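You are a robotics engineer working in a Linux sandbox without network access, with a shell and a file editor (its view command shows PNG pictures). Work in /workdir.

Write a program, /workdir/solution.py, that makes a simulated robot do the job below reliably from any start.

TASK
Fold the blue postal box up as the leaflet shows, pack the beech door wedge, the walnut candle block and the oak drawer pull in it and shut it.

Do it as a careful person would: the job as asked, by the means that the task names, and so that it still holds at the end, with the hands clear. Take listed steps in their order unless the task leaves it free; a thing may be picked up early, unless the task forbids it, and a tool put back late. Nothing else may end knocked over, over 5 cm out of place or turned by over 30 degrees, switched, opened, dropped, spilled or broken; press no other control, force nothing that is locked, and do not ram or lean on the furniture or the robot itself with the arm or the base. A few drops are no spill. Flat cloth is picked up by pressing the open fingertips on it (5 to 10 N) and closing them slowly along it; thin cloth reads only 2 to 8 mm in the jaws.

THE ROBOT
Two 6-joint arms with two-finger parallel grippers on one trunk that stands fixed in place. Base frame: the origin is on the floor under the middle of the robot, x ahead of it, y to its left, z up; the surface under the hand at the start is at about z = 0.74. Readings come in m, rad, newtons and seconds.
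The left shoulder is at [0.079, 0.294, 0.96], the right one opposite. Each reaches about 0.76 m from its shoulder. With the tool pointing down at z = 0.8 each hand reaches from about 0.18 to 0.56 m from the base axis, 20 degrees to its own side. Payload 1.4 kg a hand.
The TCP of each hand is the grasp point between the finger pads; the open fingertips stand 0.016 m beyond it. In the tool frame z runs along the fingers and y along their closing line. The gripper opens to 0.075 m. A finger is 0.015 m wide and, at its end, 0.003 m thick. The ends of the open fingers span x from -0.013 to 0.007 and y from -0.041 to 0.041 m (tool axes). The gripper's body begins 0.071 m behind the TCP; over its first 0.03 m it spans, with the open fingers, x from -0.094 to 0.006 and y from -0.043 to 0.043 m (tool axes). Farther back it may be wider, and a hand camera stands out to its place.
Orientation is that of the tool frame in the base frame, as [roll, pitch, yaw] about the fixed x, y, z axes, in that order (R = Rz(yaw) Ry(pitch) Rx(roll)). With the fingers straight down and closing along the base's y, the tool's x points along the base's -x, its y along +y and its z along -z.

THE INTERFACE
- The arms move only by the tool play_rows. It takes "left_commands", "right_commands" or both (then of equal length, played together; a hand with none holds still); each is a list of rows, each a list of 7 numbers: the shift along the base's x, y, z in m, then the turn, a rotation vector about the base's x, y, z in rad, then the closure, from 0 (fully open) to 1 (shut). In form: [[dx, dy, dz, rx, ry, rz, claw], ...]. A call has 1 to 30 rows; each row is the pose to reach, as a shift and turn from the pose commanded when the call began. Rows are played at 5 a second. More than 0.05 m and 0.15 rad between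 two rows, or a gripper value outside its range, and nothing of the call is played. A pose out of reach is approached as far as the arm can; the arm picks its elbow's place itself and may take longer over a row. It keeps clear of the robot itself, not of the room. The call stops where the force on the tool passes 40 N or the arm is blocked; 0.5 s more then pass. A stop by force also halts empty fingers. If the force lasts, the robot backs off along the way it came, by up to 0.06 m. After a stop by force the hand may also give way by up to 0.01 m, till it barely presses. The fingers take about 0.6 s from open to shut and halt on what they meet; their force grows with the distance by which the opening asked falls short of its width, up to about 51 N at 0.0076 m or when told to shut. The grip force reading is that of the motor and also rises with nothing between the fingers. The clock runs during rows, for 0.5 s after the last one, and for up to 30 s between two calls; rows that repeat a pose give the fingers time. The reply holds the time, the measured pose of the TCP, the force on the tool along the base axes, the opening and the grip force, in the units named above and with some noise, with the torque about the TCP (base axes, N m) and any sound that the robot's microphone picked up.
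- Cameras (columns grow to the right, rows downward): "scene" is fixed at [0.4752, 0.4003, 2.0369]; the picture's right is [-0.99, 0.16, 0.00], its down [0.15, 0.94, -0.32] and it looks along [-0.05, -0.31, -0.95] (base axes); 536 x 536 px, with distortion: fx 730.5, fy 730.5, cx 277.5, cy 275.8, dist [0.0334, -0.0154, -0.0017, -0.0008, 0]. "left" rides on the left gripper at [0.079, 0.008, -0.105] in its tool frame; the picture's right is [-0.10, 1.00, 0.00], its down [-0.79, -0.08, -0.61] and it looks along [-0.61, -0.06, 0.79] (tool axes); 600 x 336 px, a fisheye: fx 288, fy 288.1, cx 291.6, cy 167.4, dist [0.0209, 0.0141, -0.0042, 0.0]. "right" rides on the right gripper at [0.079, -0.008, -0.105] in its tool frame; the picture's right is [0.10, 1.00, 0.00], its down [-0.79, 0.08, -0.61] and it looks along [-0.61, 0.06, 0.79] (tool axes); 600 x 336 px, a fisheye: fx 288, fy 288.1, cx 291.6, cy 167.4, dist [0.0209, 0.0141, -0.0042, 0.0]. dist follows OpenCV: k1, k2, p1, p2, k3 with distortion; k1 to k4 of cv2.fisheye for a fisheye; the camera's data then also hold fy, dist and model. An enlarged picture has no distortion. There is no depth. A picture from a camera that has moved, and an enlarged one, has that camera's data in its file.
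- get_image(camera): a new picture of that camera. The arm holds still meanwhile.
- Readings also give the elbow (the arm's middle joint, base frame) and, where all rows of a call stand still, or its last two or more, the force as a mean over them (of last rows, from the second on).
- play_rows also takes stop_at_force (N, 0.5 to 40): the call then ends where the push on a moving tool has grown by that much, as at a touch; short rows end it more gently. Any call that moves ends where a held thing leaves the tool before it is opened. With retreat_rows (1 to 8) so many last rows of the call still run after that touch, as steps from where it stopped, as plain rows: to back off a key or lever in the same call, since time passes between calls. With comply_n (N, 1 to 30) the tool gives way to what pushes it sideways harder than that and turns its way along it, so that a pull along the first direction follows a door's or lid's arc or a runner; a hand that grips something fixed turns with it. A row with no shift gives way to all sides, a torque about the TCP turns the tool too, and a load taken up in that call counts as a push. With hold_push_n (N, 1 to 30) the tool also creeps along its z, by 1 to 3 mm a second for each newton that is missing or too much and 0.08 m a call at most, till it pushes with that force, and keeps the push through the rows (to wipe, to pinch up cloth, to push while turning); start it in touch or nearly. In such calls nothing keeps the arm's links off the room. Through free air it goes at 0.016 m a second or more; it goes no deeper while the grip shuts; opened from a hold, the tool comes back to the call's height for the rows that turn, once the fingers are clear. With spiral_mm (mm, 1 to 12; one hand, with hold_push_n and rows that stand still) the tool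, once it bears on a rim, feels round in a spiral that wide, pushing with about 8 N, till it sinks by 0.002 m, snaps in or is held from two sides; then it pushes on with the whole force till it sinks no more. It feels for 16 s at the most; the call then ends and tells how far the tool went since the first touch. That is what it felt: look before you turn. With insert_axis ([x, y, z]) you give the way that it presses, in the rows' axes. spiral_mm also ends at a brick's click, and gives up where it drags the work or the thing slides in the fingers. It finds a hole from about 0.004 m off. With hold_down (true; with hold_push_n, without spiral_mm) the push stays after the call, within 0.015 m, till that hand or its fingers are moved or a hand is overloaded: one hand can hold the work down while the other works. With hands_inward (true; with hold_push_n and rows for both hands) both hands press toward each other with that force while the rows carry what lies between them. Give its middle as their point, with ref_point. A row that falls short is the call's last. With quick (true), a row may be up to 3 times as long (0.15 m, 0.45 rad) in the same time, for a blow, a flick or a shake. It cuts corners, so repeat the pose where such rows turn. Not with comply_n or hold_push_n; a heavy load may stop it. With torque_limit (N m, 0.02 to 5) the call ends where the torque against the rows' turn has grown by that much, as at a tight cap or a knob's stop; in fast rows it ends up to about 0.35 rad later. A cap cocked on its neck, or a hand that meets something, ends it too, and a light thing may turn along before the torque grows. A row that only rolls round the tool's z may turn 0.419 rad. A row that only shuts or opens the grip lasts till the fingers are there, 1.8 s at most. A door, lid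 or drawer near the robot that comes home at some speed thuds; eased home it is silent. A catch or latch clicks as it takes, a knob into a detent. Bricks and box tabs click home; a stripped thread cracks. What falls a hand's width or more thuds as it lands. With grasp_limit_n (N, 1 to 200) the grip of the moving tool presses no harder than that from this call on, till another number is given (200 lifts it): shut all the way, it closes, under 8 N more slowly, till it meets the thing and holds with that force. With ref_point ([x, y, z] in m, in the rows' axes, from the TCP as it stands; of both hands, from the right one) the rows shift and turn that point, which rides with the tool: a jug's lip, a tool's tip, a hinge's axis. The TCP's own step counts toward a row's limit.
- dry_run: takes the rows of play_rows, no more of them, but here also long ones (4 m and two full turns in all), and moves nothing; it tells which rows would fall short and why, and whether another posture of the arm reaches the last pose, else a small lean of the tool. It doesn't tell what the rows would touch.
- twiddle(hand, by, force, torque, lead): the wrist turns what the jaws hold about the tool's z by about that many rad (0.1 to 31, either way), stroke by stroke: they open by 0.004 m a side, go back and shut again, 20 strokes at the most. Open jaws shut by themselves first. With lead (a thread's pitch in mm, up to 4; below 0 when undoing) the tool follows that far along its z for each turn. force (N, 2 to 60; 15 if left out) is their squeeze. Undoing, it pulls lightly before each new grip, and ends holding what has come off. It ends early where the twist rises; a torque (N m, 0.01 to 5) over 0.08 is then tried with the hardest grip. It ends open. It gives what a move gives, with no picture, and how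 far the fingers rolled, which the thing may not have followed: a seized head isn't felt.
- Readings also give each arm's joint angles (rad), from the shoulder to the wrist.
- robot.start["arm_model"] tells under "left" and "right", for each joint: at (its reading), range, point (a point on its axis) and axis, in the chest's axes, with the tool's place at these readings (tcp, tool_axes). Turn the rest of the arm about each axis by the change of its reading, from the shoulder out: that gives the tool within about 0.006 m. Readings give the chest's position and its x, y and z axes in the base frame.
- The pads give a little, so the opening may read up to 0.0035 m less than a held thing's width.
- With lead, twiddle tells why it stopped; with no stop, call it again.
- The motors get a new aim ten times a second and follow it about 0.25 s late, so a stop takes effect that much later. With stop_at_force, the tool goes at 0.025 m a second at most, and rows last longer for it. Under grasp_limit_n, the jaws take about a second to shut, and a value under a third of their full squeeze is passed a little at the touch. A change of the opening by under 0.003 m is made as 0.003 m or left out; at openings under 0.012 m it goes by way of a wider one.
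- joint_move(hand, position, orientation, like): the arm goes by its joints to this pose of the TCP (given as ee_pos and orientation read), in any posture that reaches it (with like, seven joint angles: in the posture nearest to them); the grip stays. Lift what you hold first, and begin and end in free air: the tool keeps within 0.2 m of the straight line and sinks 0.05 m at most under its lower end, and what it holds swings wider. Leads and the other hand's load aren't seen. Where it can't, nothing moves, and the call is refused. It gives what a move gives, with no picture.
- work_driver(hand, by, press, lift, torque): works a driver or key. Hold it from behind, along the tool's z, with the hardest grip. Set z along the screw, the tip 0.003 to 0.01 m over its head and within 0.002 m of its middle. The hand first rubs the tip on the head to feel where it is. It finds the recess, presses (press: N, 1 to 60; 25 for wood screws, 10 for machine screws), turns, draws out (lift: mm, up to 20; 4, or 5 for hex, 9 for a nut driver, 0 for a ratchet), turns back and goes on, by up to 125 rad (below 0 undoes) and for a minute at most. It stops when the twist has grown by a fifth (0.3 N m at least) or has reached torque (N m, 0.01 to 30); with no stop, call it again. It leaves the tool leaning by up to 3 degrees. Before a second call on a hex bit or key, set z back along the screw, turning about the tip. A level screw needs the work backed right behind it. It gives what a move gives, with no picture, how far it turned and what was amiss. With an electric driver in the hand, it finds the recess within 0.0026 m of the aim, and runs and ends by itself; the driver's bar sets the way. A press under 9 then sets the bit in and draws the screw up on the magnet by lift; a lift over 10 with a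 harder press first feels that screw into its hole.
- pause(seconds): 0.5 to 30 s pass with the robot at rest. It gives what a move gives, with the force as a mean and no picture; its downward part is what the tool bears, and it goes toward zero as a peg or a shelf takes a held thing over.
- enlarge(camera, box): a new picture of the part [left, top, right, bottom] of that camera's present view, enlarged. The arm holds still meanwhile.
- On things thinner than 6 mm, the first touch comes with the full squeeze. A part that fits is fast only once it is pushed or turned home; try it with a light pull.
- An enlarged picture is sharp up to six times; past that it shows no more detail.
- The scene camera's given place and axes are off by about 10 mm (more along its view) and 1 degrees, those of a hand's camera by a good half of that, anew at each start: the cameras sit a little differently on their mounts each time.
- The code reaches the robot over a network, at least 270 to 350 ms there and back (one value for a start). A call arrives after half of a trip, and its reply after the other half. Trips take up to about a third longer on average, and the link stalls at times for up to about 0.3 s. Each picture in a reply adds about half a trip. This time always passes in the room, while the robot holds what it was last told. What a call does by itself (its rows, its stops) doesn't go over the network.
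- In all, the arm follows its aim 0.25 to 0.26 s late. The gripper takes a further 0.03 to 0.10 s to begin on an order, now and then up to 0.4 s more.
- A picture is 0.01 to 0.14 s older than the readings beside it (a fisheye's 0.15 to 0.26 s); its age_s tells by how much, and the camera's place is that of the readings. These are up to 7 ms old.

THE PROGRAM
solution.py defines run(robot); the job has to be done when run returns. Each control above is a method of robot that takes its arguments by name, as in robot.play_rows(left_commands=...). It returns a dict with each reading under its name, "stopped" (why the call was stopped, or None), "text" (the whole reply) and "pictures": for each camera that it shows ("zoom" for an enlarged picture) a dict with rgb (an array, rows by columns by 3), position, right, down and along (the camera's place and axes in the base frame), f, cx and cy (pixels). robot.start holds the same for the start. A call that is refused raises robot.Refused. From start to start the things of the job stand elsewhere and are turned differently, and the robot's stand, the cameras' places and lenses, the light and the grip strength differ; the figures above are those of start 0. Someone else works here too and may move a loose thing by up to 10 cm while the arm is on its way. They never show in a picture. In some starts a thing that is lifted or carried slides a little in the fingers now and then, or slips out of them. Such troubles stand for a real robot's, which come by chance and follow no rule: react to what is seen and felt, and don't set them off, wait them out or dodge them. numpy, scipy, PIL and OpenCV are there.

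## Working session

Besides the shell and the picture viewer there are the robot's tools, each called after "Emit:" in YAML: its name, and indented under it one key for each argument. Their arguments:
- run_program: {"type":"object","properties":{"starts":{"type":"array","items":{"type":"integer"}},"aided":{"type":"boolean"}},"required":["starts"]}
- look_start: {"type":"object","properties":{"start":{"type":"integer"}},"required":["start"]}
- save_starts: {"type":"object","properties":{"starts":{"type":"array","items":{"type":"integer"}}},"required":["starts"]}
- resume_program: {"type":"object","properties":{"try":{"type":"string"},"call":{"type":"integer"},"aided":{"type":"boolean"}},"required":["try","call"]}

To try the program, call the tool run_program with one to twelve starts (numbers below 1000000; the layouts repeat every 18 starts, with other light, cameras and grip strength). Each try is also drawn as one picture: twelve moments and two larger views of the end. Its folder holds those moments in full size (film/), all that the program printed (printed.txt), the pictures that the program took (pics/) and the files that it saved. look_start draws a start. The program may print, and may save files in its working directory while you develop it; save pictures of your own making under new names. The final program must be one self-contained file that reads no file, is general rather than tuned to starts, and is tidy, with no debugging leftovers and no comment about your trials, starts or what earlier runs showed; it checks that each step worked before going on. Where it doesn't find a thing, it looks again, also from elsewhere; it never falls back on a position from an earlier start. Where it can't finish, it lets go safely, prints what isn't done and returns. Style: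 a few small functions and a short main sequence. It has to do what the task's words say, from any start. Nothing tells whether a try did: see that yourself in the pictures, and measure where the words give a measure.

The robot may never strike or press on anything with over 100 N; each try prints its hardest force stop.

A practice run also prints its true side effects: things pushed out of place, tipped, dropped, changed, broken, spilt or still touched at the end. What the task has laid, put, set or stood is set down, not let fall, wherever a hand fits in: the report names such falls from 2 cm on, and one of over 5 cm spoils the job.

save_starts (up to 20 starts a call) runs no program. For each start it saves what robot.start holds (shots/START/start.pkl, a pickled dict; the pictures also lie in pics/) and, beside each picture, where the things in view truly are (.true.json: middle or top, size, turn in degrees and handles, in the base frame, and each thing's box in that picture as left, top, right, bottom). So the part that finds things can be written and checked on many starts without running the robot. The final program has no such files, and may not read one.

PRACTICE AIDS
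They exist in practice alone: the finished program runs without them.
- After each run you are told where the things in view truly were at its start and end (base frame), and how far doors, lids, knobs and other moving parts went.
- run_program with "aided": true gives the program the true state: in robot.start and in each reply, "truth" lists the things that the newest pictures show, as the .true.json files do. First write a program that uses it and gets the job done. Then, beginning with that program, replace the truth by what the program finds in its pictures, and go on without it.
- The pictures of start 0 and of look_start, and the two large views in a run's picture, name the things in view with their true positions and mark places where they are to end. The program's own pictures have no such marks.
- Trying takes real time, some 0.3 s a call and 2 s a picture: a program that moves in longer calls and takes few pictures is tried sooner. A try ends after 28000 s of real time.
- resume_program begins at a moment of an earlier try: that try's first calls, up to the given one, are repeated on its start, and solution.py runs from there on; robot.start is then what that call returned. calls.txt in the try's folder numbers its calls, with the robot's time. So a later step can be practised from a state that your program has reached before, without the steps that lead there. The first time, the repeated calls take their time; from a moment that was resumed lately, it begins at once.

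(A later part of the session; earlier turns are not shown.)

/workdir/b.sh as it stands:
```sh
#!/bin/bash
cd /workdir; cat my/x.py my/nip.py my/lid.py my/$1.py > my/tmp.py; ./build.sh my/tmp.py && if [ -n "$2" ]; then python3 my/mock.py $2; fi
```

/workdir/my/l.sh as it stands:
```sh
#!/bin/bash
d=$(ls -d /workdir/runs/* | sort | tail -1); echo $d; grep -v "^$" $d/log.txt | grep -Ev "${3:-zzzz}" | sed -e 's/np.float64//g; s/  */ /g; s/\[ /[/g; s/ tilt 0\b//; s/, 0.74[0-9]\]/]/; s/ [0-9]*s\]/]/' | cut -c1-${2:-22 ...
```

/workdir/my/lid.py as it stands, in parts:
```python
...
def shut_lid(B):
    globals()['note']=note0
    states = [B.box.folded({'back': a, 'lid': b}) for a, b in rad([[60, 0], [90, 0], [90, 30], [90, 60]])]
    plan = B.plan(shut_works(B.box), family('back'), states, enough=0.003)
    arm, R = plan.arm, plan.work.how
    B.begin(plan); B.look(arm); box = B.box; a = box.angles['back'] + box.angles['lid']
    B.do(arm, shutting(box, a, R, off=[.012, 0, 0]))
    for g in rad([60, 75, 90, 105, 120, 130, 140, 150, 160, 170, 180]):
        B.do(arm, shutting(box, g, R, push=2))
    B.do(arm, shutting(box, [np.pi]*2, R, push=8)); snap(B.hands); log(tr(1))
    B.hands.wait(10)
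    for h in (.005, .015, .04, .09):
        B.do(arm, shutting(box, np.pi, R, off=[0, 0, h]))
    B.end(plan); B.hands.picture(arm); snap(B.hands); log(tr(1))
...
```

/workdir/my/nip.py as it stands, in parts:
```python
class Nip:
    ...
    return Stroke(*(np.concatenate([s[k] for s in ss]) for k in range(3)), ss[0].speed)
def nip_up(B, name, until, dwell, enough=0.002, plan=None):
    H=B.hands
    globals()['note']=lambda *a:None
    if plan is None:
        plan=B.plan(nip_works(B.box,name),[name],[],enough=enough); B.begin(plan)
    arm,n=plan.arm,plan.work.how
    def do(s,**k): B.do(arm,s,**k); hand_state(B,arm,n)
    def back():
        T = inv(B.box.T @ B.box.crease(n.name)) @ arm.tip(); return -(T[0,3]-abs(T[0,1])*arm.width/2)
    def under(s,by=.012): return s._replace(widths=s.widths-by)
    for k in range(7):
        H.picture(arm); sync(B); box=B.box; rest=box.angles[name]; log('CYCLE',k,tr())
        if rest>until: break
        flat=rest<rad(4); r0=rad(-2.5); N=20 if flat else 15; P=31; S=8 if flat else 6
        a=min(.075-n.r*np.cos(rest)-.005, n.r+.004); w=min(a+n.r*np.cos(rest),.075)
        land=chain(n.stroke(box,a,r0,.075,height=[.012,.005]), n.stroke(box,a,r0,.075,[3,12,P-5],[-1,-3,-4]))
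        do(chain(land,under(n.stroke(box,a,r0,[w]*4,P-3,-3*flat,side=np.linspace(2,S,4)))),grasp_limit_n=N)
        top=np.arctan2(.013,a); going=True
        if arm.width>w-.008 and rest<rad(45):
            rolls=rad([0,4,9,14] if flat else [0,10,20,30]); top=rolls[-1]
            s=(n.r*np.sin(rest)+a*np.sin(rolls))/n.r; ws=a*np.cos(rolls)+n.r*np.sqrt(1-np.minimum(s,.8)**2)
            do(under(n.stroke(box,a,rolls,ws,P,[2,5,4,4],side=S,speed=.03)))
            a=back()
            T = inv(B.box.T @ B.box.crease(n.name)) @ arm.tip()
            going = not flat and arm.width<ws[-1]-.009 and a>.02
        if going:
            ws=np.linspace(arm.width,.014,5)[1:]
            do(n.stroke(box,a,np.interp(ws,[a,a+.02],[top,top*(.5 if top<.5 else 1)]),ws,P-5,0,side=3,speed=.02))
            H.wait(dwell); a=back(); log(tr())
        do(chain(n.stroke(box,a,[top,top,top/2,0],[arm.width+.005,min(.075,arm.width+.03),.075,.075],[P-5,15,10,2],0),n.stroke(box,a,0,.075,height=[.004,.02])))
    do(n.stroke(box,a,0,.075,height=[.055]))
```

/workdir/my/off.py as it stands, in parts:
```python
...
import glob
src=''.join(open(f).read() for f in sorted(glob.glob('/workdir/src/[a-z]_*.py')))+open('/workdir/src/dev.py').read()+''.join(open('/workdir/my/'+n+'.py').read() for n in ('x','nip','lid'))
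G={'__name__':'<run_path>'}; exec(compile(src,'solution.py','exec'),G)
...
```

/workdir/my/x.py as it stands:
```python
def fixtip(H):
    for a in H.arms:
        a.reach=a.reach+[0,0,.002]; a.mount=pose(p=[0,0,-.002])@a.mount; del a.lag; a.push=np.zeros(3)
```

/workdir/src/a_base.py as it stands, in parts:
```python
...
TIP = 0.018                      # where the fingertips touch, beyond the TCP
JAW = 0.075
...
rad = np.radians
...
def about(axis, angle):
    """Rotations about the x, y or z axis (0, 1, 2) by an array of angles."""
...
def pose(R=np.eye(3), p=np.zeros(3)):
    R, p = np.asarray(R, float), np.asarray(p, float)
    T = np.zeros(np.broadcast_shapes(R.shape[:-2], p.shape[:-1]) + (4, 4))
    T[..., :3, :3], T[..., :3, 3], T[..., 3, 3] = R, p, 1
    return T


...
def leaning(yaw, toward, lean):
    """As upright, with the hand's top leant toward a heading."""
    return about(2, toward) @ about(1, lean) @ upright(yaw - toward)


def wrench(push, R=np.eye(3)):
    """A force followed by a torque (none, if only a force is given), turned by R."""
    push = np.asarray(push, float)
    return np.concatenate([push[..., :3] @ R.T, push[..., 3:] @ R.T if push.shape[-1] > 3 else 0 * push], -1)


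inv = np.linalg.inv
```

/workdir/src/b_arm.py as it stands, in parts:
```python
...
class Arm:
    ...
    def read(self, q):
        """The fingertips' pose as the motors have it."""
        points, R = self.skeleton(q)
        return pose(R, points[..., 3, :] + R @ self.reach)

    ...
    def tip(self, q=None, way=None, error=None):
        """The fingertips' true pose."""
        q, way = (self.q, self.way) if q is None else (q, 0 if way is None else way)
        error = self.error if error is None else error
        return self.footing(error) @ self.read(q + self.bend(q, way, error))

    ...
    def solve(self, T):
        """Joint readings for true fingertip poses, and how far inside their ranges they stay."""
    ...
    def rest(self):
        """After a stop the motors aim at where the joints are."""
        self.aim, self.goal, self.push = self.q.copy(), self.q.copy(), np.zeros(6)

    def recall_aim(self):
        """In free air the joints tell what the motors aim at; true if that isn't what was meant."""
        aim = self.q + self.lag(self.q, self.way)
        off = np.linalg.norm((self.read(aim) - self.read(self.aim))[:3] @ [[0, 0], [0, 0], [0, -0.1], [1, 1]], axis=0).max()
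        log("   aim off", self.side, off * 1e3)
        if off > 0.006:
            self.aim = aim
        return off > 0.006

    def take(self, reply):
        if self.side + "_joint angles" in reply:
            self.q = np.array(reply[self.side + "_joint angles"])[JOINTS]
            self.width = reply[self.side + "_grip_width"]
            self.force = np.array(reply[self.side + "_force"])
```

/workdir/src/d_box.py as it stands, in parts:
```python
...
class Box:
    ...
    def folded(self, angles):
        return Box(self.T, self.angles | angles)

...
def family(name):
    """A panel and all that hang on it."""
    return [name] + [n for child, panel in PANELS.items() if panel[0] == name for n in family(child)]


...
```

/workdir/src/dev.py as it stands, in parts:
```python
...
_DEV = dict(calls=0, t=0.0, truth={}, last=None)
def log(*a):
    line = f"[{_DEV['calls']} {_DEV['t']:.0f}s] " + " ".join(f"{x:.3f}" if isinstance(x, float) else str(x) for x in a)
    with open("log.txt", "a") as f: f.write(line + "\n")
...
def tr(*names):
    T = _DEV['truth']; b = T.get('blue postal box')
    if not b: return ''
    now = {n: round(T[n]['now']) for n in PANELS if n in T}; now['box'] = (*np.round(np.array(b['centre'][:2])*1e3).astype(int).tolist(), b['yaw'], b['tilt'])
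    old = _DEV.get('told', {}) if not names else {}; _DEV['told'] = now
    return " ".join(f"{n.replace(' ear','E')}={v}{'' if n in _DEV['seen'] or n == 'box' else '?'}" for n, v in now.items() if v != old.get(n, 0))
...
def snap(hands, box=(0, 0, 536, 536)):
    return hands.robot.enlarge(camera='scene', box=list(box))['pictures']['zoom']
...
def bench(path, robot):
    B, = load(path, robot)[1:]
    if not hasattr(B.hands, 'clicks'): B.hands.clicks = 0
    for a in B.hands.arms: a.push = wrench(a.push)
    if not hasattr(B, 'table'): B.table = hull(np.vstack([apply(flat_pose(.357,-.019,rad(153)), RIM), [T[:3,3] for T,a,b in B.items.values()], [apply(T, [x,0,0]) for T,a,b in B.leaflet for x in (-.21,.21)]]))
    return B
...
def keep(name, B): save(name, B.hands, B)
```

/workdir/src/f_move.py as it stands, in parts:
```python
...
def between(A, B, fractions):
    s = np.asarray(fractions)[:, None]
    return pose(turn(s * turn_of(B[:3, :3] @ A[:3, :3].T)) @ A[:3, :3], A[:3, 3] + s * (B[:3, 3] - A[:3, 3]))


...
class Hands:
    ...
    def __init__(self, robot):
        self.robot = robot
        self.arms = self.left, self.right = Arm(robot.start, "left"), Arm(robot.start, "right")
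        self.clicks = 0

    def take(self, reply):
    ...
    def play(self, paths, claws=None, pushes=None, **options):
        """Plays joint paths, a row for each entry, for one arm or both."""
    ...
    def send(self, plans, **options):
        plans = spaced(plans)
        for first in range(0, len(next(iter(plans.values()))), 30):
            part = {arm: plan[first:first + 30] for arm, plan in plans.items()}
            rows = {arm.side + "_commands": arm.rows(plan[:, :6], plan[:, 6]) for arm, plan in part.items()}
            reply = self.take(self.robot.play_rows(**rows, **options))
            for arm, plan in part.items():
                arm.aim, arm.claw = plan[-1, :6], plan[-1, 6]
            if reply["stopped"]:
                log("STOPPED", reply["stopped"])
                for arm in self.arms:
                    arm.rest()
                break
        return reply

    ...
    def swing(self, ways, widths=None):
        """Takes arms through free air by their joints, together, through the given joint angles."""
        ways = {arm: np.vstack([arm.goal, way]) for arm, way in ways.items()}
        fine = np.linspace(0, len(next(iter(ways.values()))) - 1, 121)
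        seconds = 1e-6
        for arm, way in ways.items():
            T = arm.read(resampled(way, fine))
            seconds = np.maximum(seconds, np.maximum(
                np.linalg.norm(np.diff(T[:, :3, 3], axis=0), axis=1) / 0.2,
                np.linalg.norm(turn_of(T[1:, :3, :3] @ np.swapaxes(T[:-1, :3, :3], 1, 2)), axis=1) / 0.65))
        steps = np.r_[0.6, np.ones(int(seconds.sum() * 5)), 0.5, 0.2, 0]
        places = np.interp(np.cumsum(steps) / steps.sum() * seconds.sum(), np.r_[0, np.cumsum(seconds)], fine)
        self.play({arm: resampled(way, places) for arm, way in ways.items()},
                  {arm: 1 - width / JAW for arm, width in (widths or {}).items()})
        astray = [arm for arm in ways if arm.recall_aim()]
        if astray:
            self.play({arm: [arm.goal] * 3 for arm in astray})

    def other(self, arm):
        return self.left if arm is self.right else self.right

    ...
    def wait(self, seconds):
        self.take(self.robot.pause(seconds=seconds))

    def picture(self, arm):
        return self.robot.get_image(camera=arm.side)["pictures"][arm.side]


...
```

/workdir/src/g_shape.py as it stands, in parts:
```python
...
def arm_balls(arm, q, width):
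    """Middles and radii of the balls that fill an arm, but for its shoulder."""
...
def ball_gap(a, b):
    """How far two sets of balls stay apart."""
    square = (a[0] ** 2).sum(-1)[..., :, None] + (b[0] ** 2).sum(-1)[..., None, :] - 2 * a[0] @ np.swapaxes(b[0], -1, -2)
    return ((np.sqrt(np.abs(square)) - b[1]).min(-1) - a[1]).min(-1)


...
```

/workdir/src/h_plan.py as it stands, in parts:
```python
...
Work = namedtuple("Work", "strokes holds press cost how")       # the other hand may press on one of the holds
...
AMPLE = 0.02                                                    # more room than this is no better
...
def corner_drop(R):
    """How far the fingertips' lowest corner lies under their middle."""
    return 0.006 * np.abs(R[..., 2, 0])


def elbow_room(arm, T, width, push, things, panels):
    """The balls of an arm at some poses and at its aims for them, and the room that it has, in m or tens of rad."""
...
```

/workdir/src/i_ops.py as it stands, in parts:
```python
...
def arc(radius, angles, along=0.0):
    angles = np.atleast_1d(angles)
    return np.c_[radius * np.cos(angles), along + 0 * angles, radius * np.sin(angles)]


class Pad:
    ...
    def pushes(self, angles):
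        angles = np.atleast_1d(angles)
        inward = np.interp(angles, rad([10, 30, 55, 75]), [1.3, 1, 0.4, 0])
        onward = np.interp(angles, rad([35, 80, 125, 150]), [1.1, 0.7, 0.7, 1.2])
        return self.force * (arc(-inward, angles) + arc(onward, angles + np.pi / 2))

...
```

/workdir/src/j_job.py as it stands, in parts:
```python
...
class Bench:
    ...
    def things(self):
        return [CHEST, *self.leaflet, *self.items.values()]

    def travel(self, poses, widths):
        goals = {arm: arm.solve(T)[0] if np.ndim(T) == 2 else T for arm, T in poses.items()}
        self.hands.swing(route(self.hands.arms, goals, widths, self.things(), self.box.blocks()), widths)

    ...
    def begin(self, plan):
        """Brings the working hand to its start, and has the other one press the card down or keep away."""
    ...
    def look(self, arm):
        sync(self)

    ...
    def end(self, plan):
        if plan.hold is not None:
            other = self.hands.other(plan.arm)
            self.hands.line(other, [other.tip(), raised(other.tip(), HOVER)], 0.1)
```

```bash
cd /workdir && sed -i 's/(.005, .015, .04, .09)/(.005, .015, .04, .06)/' my/lid.py && ./b.sh e21 200 | grep -E "Error|Failed|CHECK" | cut -c1-150
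```

```text
[356 28s] CHECKPOINT back call 356
[380 66s] CHECKPOINT shut call 380
```

Emit:
resume_program:
  try: "045_start6"
  call: 341
  aided: true

```text
start 6: the program ran to its end; ended at 982 s after 45 calls; force stops 1, the hardest at 40 N; side effects: post box lid is still touched; picture: runs/046_start6/film.png
truly, at the start (base frame, m): blue postal box middle [0.357, -0.019, 0.741], turned 153.0 degrees; beech door wedge middle [0.608, 0.043, 0.754], turned 100.0 degrees; blue postal box inside top [0.356, -0.02, 0.743], turned 153.0 degrees; walnut candle block middle [0.675, -0.045, 0.754], turned 155.0 degrees; oak drawer pull middle [0.562, 0.226, 0.754], turned 47.0 degrees; blue postal box right front ear middle [0.305, 0.128, 0.741], turned to -0.0 degrees (shut 90.0, open 0.0); blue postal box front wall middle [0.405, 0.077, 0.741], turned to -0.0 degrees (shut 90.0, open 0.0); blue postal box wall top middle [0.418, 0.103, 0.741], turned to -0.0 degrees (shut 90.0, open 0.0); blue postal box right side middle [0.256, 0.032, 0.741], turned to 0.0 degrees (shut 90.0, open 0.0); blue postal box inner wall middle [0.431, 0.128, 0.741], turned to -0.0 degrees (shut 90.0, open 0.0); blue postal box back wall middle [0.308, -0.115, 0.741], turned to -0.0 degrees (shut 90.0, open 0.0); blue postal box lid middle [0.262, -0.206, 0.741], turned to 0.0 degrees (shut 90.0, open 0.0); blue postal box left back ear middle [0.409, -0.165, 0.741], turned to 0.0 degrees (shut 90.0, open 0.0); blue postal box left lid wing middle [0.352, -0.254, 0.741], turned to 0.0 degrees (shut 90.0, open 0.0); blue postal box right back ear middle [0.209, -0.064, 0.741], turned to 0.0 degrees (shut 90.0, open 0.0); blue postal box right lid wing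 middle [0.17, -0.163, 0.741], turned to 0.0 degrees (shut 90.0, open 0.0)
truly, at the end (base frame, m): blue postal box middle [0.38, 0.077, 0.741], turned -176.0 degrees; beech door wedge middle [0.608, 0.043, 0.754], turned 100.0 degrees; blue postal box inside top [0.38, 0.075, 0.743], turned -176.0 degrees; walnut candle block middle [0.675, -0.045, 0.754], turned 155.0 degrees; oak drawer pull middle [0.562, 0.226, 0.754], turned 47.0 degrees; blue postal box lid flap middle [0.376, 0.133, 0.837], turned to 102.3 degrees (shut 90.0, open 0.0); blue postal box wall top middle [0.374, 0.155, 0.793], turned to 80.5 degrees (shut 90.0, open 0.0); blue postal box lid middle [0.381, 0.06, 0.825], turned to 70.2 degrees (shut 90.0, open 0.0); blue postal box front wall middle [0.374, 0.158, 0.767], turned to 89.5 degrees (shut 90.0, open 0.0); blue postal box inner wall middle [0.375, 0.151, 0.768], turned to 98.6 degrees (shut 90.0, open 0.0); blue postal box right front ear middle [0.317, 0.151, 0.767], turned to 89.6 degrees (shut 90.0, open 0.0); blue postal box right lid wing middle [0.302, 0.066, 0.809], turned to 101.6 degrees (shut 90.0, open 0.0); blue postal box left lid wing middle [0.46, 0.076, 0.808], turned to 96.1 degrees (shut 90.0, open 0.0); blue postal box right side middle [0.293, 0.071, 0.767], turned to 89.6 degrees (shut 90.0, open 0.0); blue postal box left side middle [0.466, 0.082, 0.767], turned to 89.7 degrees (shut 90.0, open 0.0); blue postal box back wall middle [0.385, -0.007, 0.767], turned to 84.8 degrees (shut 90.0, open 0.0)
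truly, parts that move: blue postal box right front ear turns from 90 (shut) to 0 (open) degrees: -0 at the start, -0 to 90.9 on the way, 89.6 at the end; blue postal box front wall turns from 90 (shut) to 0 (open) degrees: -0 at the start, -0 to 90.6 on the way, 89.5 at the end; blue postal box wall top turns from 90 (shut) to 0 (open) degrees: -0 at the start, -0 to 81.2 on the way, 80.5 at the end; blue postal box right side turns from 90 (shut) to 0 (open) degrees: 0 at the start, 0 to 89.7 on the way, 89.6 at the end; blue postal box inner wall turns from 90 (shut) to 0 (open) degrees: -0 at the start, -0 to 98.6 on the way, 98.6 at the end; blue postal box back wall turns from 90 (shut) to 0 (open) degrees: -0 at the start, -0.2 to 90.5 on the way, 84.8 at the end; blue postal box lid turns from 90 (shut) to 0 (open) degrees: 0 at the start, -1.2 to 92.5 on the way, 70.2 at the end; blue postal box left back ear turns from 90 (shut) to 0 (open) degrees: 0 at the start, 0 to 93.5 on the way, 93.4 at the end
```

```bash
cd /workdir && my/l.sh 84 200 "route|aim off|bend|angle"
```

```text
/workdir/runs/046_start6
[341] front=90? rim=81? inner=98 flap=103 side+=89 wing+=102 backE+=85 frontE+=90 side-=89 wing-=102 backE-=93 frontE-=90? box=(383, 59, 168.0, 0)
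[341] plan ['back'] 0.013 right 0.6s p[-78. 215. 68.] cam 90 lean 17 to 59 HOLD p[0. -78. 56.] cam 72 lean 12 to -78
[345] at [-76 215 16] off [2 0 -2] w24 frontE+=91
[346] at [-78 215 16] off [0 1 -3] w3 wing-=98 box=(383, 58, 168.0, 0)
[347] at [-71 213 48] off [6 10 -10] w3 front=91 back=10 lid=-1 wing-=97 box=(380, 57, 166.0, 2)
[348] at [-72 195 85] off [6 16 -8] w3 back=21 lid=3 wing-=96 box=(380, 56, 166.0, 4)
[349] at [-72 165 113] off [6 19 -6] w3 front=90 back=39 lid=4
[350] at [-73 127 128] off [4 20 -5] w3 back=60 lid=2 flap=102 box=(380, 55, 166.0, 2)
[352] at [-67 175 98] off [11 2 -1] w3 back=37 lid=7 box=(377, 54, 165.0, 0)
[353] at [-75 170 99] off [3 -3 0] w20 back=22 lid=-1
[354] at [-76 169 187] off [2 -4 -3] w20 backE+=87
[356] CHECKPOINT back call 356
[356] front=90 rim=81 inner=98 back=22? lid=-1 flap=102 side+=89 wing+=102? backE+=87? frontE+=90 side-=89 wing-=96 backE-=93 frontE-=90 box=(377, 53, 165.0, 0)
[356] search -0.005 445 0.013 1.6s
[356] plan ['floor'] 0.020 left 0.0s p[86. 0. 76.] cam -90 lean 0 to -180
[362] slid to [0.36 0.06] 176.676
[362] plan ['back'] 0.015 right 21.8s p[-0. 293. 103.] cam -0 lean 15 to 90 HOLD p[30. -80. 59.] cam 32 lean 45 to -116
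[365] at [1 284 51] off [1 -1 -2] w0 rim=80 side+=90 box=(370, 60, 176.0, 0)
[366] at [-3 181 159] off [-3 -6 0] w0 lid=6 box=(372, 72, 178.0, 1)
[367] at [-2 126 182] off [-2 -9 2] w0 lid=9 box=(372, 72, 178.0, 0)
[368] at [-2 76 188] off [-2 -9 0] w0 lid=8 box=(374, 71, 180.0, 5)
[369] at [-1 42 182] off [-1 -8 -1] w0 box=(374, 71, 180.0, 7)
[370] at [-2 11 170] off [-2 -6 -1] w0 back=90 lid=16 box=(377, 71, -178.0, 14)
[371] at [-1 -6 155] off [-1 -4 -3] w0 lid=31
[372] at [1 -20 137] off [1 0 -5] w0 inner=99 lid=45 box=(377, 71, -178.0, 13)
[373] at [0 -31 117] off [0 3 -6] w0 lid=60 box=(378, 72, -177.0, 14)
[374] at [0 -40 94] off [0 4 -8] w0 lid=70 box=(380, 76, -176.0, 0)
[375] at [0 -47 72] off [0 3 -8] w0 lid=81
[376] at [1 -48 50] off [1 5 -6] w0 lid=92 flap=103 side-=90
[377] at [0 -47 48] off [0 6 -8] w0 
[378] front=90 rim=80 inner=99 back=90? lid=92 flap=103 side+=90 wing+=102 backE+=87? frontE+=90 side-=90 wing-=96 backE-=93? frontE-=90 box=(380, 76, -176.0, 0)
[380] at [-2 -51 58] off [-2 2 -3] w0 lid=90 flap=102
[381] at [-3 -53 68] off [-3 1 -3] w0 lid=86
[382] at [-3 -53 93] off [-3 0 -3] w0 lid=77
[383] at [-2 -53 113] off [-2 1 -3] w0 lid=70 box=(380, 77, -176.0, 0)
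[386] front=90 rim=80 inner=99 back=85 lid=70 flap=102 side+=90 wing+=102 backE+=87? frontE+=90 side-=90 wing-=96 backE-=93? frontE-=90? box=(380, 77, -176.0, 0)
[386] CHECKPOINT shut call 386
```

```bash
cd /workdir
python3 - <<'E'
p='src/f_move.py'; s=open(p).read()
s=s.replace('''            if reply["stopped"]:
                log("STOPPED", reply["stopped"])
                for arm in self.arms:
                    arm.rest()
                break
''','''            if reply["stopped"] or "out of reach" in reply["text"]:
                self.astray = set(self.arms)
            if reply["stopped"]:
                for arm in self.arms:
                    arm.rest()
                break
''').replace('''        astray = [arm for arm in ways if arm.recall_aim()]
        if astray:
            self.play({arm: [arm.goal] * 3 for arm in astray})
''','''        for arm in ways:
            self.restate(arm)

    def restate(self, arm):
        """After a stop, tells a hand in free air its aim outright, as the rows only count on from the last one."""
        if arm in self.astray:
            T = arm.read(arm.aim) @ pose(p=-TIP * Z)
            self.take(self.robot.joint_move(hand=arm.side, position=T[:3, 3].tolist(), like=np.insert(arm.aim, 2, 0).tolist(),
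                                            orientation=Rotation.from_matrix(T[:3, :3]).as_euler("xyz").tolist()))
            self.astray.remove(arm)
''').replace("        self.clicks = 0\n","        self.clicks, self.astray = 0, set()\n")
open(p,'w').write(s)
p='src/b_arm.py'; s=open(p).read()
a=s.index("    def recall_aim"); b=s.index("    def take(")
s=s[:a]+s[b:]
open(p,'w').write(s)
p='src/dev.py'; s=open(p).read()
s=s.replace("    if not hasattr(B, 'table')","    if not hasattr(B.hands, 'astray'): B.hands.astray = set()\n    if not hasattr(B, 'table')")
open(p,'w').write(s)
s=open('my/nip.py').read()
s=s.replace("def nip_up(B, name, until, dwell, enough=0.002, plan=None):","def nip_up(B, name, until, dwell, enough=0.002, plan=None, end=.014):")
s=s.replace("P=31","P=29").replace("[3,12,P-5],[-1,-3,-4]","[3,10,P-8],[-1,-3,-3]")
s=s.replace("ws=np.linspace(arm.width,.014,5)[1:]","ws=np.linspace(arm.width,end if end else a*np.cos(top)+n.r*np.cos(rad(100)-top)+.0015,5)[1:]")
s=s.replace("do(under(n.stroke(box,a,rolls,ws,P,[2,5,4,4],side=S,speed=.03)))","do(under(n.stroke(box,a,rolls,ws,P,[2,5,4,4],side=S,speed=.03),.012 if end else .010))")
open('my/nip.py','w').write(s)
E
cat > my/lid.py <<'E'
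class Closer:
    """The hand that takes the lid over, leaning back; places are those of its front finger, from the back wall's crease."""
    lean = rad(31)
    def __init__(s, yaw, pitch, along):
        s.R, s.along = leaning(yaw, 0, s.lean) @ about(1, pitch), along
    def stroke(s, box, points, widths=0, pushes=(0,0,0), speed=0.07):
        return stroke(box.crease('back'), s.R, points + s.along*Y + corner_drop(s.R)*Z, widths, pushes, speed, -X)
    def place(s, box, arm):
        T = inv(box.T @ box.crease('back')) @ arm.tip()
        return (T[:3, 3] - T[:3, 1]*np.sign(T[0, 1])*arm.width/2 - corner_drop(s.R)*Z) * [1, 0, 1]
    def lifting(s, box, angles):
        return s.stroke(box, arc(0.2105, angles) + arc(0.008, angles + np.pi/2), 0, arc(-4, angles) + arc(np.interp(angles, [0, .1], [0, 1.8]), angles + np.pi/2), .06)
    def behind(s, angles):
        angles = np.atleast_1d(angles)
        r = np.interp(angles, rad([45, 75, 100, 135, 158, 180]), [.158, .138, .135, .082, .0625, .058])
        sink = np.interp(angles, rad([45, 75]), [.018, 0])
        return arc(0.051, np.minimum(angles, np.pi/2)) + arc(r, angles) + arc(.004, angles - np.pi/2) - np.outer(sink, Z)
    def pushing(s, box, angles, offset=0, extra=0):
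        angles = np.atleast_1d(angles)
        return s.stroke(box, s.behind(angles) + offset, np.interp(angles, rad([100, 135]), [0, .073]), arc(1.5, angles + np.pi/2) + extra)
class Tucker:
    """The hand that shoehorns the flap in; places are those of its upper finger, from the front wall's crease."""
    def __init__(s, yaw, pitch, along):
        s.R, s.along = leaning(yaw, 0, rad(40)) @ about(1, pitch), along
    def stroke(s, box, points, pushes=(0,0,0), speed=0.05):
        return stroke(box.crease('front'), s.R, np.array(points) + s.along*Y + corner_drop(s.R)*Z, .018, pushes, speed, -X)
    def place(s, box, arm):
        T = inv(box.T @ box.crease('front')) @ arm.tip()
        return (T[:3, 3] - T[:3, 1]*np.sign(T[0, 1])*arm.width/2 - corner_drop(s.R)*Z) * [1, 0, 1]
def shut_works(box):
    works = []
    for yaw in (np.pi/2, -np.pi/2):
        for pitch in rad([0, 15, -15, 30, -30]):
            for along in (0, .03, -.03):
                c = Closer(yaw, pitch, along)
                holds = [[s*.083, v, .053] for s in (1, -1) for v in (-.02, 0, -.04) if s*along <= 0]
                works.append(Work([c.stroke(box, [.245, 0, .06]), c.lifting(box, rad([0, 50])), c.pushing(box, rad([75, 100, 120, 135, 158, 180]))], holds, -15*Z, abs(pitch)/150 + abs(along)/30, c))
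    return works
def shut_lid(B):
    globals()['note']=note0; H=B.hands
    states = [B.box.folded({'back': a, 'lid': b}) for a, b in rad([[60, 0], [90, 0], [90, 22], [90, 45]])]
    plan = B.plan(shut_works(B.box), family('back'), states, enough=0.003)
    arm, c = plan.arm, plan.work.how; other = H.other(arm)
    B.begin(plan); B.look(arm); box = B.box
    for k in range(3):
        B.do(arm, c.stroke(box, np.array([[.245, 0, .03], [.24, 0, .008]])), hold=15)
        B.do(arm, c.lifting(box, np.zeros(2)), hold=15)
        for part in ([3, 10, 20], [35, 50, 60]): B.do(arm, c.lifting(box, rad(part)), hold=15)
        B.do(arm, c.stroke(box, np.vstack([arc(.213, rad([45, 35])) + .008*Z, arc(.24, rad(28)), [.26, 0, .09]])), hold=15)
        H.picture(arm); B.look(arm); box = B.box; a = box.angles['back']
        if a > rad(8) or _DEV.get('mock'): break
    B.do(arm, c.pushing(box, a, [.025, 0, 0]), hold=15)
    for part in (np.linspace(a, rad(50), 3), rad([62, 75]), rad([88, 100]), rad([110, 120]), rad([128, 135])):
        B.do(arm, c.pushing(box, part), hold=15)
    B.end(plan); B.box = box = box.folded({'back': np.pi/2, 'lid': rad(45)}); B.c = c; B.arm = arm
    keep('half', B)
def tuck(B):
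    H=B.hands; c=B.c; arm=B.arm; other=H.other(arm); box=B.box
    best = -1, None
    for yaw in (np.pi/2, -np.pi/2):
        for pitch in rad([0, 15, -15, 30, -30]):
            t = Tucker(yaw, pitch, 0); s = t.stroke(box, [[.04, 0, .11], [-.012, 0, .05]])
            q, m, r, room = elbow_room(other, box.T @ s.poses, s.widths, np.zeros(6), B.things(), [])
            room = min(room.min(), AMPLE, ball_gap((m[0], r), arm_balls(arm, arm.goal, .07)).min() - .02) - abs(pitch)/150
            if room > best[0]: best = room, t, np.degrees([yaw, pitch])
    t = best[1]; log('tuck', best[0], best[2])
    B.travel({other: box.T @ t.stroke(box, [.04, 0, .11]).poses[0]}, {other: .018})
    def show(): log('   B', c.place(box, arm)*1e3, 'A', t.place(box, other)*1e3, tr())
    globals()['note']=lambda *a: show()
    def both(sa, sb):
        sa, sb = [(H.other(x), x) for x in ()] or (sa, sb)
        plans = {}; claws = {}; pushes = {}
        for x, s in ((other, sa), (arm, sb)):
            plans[x] = x.solve(between(x.tip(x.goal), box.T @ s.poses[-1], [.2, .4, .6, .8, 1, 1]))[0]; claws[x] = 1 - s.widths[-1]/JAW
            pushes[x] = np.linspace(x.push, wrench(s.pushes[-1], box.T[:3, :3]), 6)[[1, 2, 3, 4, 5, 5]]
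        H.play(plans, claws, pushes); show()
    offset = np.zeros(3)
    for g in rad([147, 158, 158]):
        B.do(arm, c.pushing(box, g, offset)); offset += .7*(c.behind(g)[0] - c.place(box, arm))*Z
    H.picture(other); snap(H, (200, 200, 450, 450))
    crease = np.array([-.163 + .153*np.cos(rad(22)), 0, .051 + .153*np.sin(rad(22))])
    def on_flap(d): return crease + arc(.031, d - np.pi/2)[0] + arc(.004, d)[0]
    shift = np.zeros(3)
    both(t.stroke(box, on_flap(rad(60))), c.pushing(box, rad(158), offset, -1.5*X))
    for d, f in ((40, 1.5), (25, 3), (12, 3.5), (12, 3.5)):
        both(t.stroke(box, on_flap(rad(d)) + shift, arc(-f, rad(d))), c.pushing(box, rad(158), offset, -max(f, 1.5)*X))
        shift += .6*(on_flap(rad(d)) - t.place(box, other))
    both(t.stroke(box, np.array([-.011, 0, .062]) + shift, [-3.5, 0, 0]), c.pushing(box, rad(158), offset, -3.5*X))
    both(t.stroke(box, np.array([-.012, 0, .05]), [-6, 0, -3]), c.pushing(box, rad(158), offset, -6*X))
    H.picture(other)
    for g in rad([164, 170, 170, 170]):
        B.do(arm, c.pushing(box, g, offset, [-6, 0, -5])); offset += .8*(c.behind(g)[0] - c.place(box, arm))*Z
    H.picture(other)
    both(t.stroke(box, np.array([.008, 0, .075])), c.pushing(box, rad(170), offset, [-1, 0, -3]))
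    B.do(other, t.stroke(box, np.array([.04, 0, .11])))
    B.do(arm, c.pushing(box, [np.pi]*2, 0, [0, 0, -14])); H.wait(8)
    B.do(arm, c.pushing(box, np.pi, [.005, 0, .01])); B.do(arm, c.pushing(box, np.pi, [.03, 0, .05]))
    H.picture(other); H.wait(20); H.picture(other); snap(H, (200, 200, 450, 450)); log(tr(1))
note0=note
E
cat > my/e21.py <<'E'
def main(robot):
    B=bench('/workdir/runs/044_start6/ck_wing-.pkl',robot); log(tr(1)); H=B.hands
    nip_up(B,'flap',rad(45),.5,0.005,end=0); keep('flap',B)
    nip_up(B,'wing+',rad(88),5,0.005); keep('wing+',B); log(tr(1))
    if _DEV.get('mock'): B.box.angles.update({'flap':rad(55),'wing+':rad(100)})
    shut_lid(B); tuck(B); keep('shut',B)
E
./b.sh e21 900 | grep -E "search|plan|slid|Error|Failed|line|tuck|CHECK" | cut -c1-150
```

```text
[291 714s] search -0.003 430 0.005 1.1s
[291 714s] plan ['floor'] 0.020 left 0.0s p[-86.  -0.  76.] cam -90 lean 0 to -180
[297 16s] slid to [0.38 0.06] 168.488
[297 16s] plan ['flap'] 0.007 right 1.3s p[  0. 296.  53.] cam 0 lean 0 to 120
[334 95s] CHECKPOINT flap call 334
[334 95s] plan ['wing+'] 0.016 right 0.0s p[ 92. 225.  54.] cam 90 lean 15 to -90
[371 188s] CHECKPOINT wing+ call 371
[371 188s] search -0.005 369 0.002 7.3s
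[371 188s] plan ['floor'] 0.020 left 0.0s p[86. -0. 76.] cam -90 lean 0 to -180
[377 203s] slid to [0.44 0.09] 156.488
[377 203s] plan ['back'] 0.004 right 7.7s p[ -0. 326.  63.] cam 8 lean 34 to 117 HOLD p[ 83. -40.  54.] cam 32 lean 45 to -66
[392 244s] CHECKPOINT half call 392
[392 244s] tuck 0.018 [ 90. -15.]
[421 280s] CHECKPOINT shut call 421
```

```bash
cd /workdir && ls && cat my/e21.py && wc -l src/* my/nip.py my/lid.py my/x.py
```

```text
b.sh
build.sh
my
pics
runs
shots
solution.py
src
start0
def main(robot):
    B=bench('/workdir/runs/044_start6/ck_wing-.pkl',robot); log(tr(1)); H=B.hands
    nip_up(B,'flap',rad(45),.5,0.005,end=0); keep('flap',B)
    nip_up(B,'wing+',rad(88),5,0.005); keep('wing+',B); log(tr(1))
    if _DEV.get('mock'): B.box.angles.update({'flap':rad(55),'wing+':rad(100)})
    shut_lid(B); tuck(B); keep('shut',B)
   97 src/a_base.py
  146 src/b_arm.py
   34 src/c_cam.py
  101 src/d_box.py
   96 src/dev.py
   80 src/e_see.py
  138 src/f_move.py
   55 src/g_shape.py
  153 src/h_plan.py
  304 src/i_ops.py
   86 src/j_job.py
   52 my/nip.py
   99 my/lid.py
    3 my/x.py
 1444 total
```

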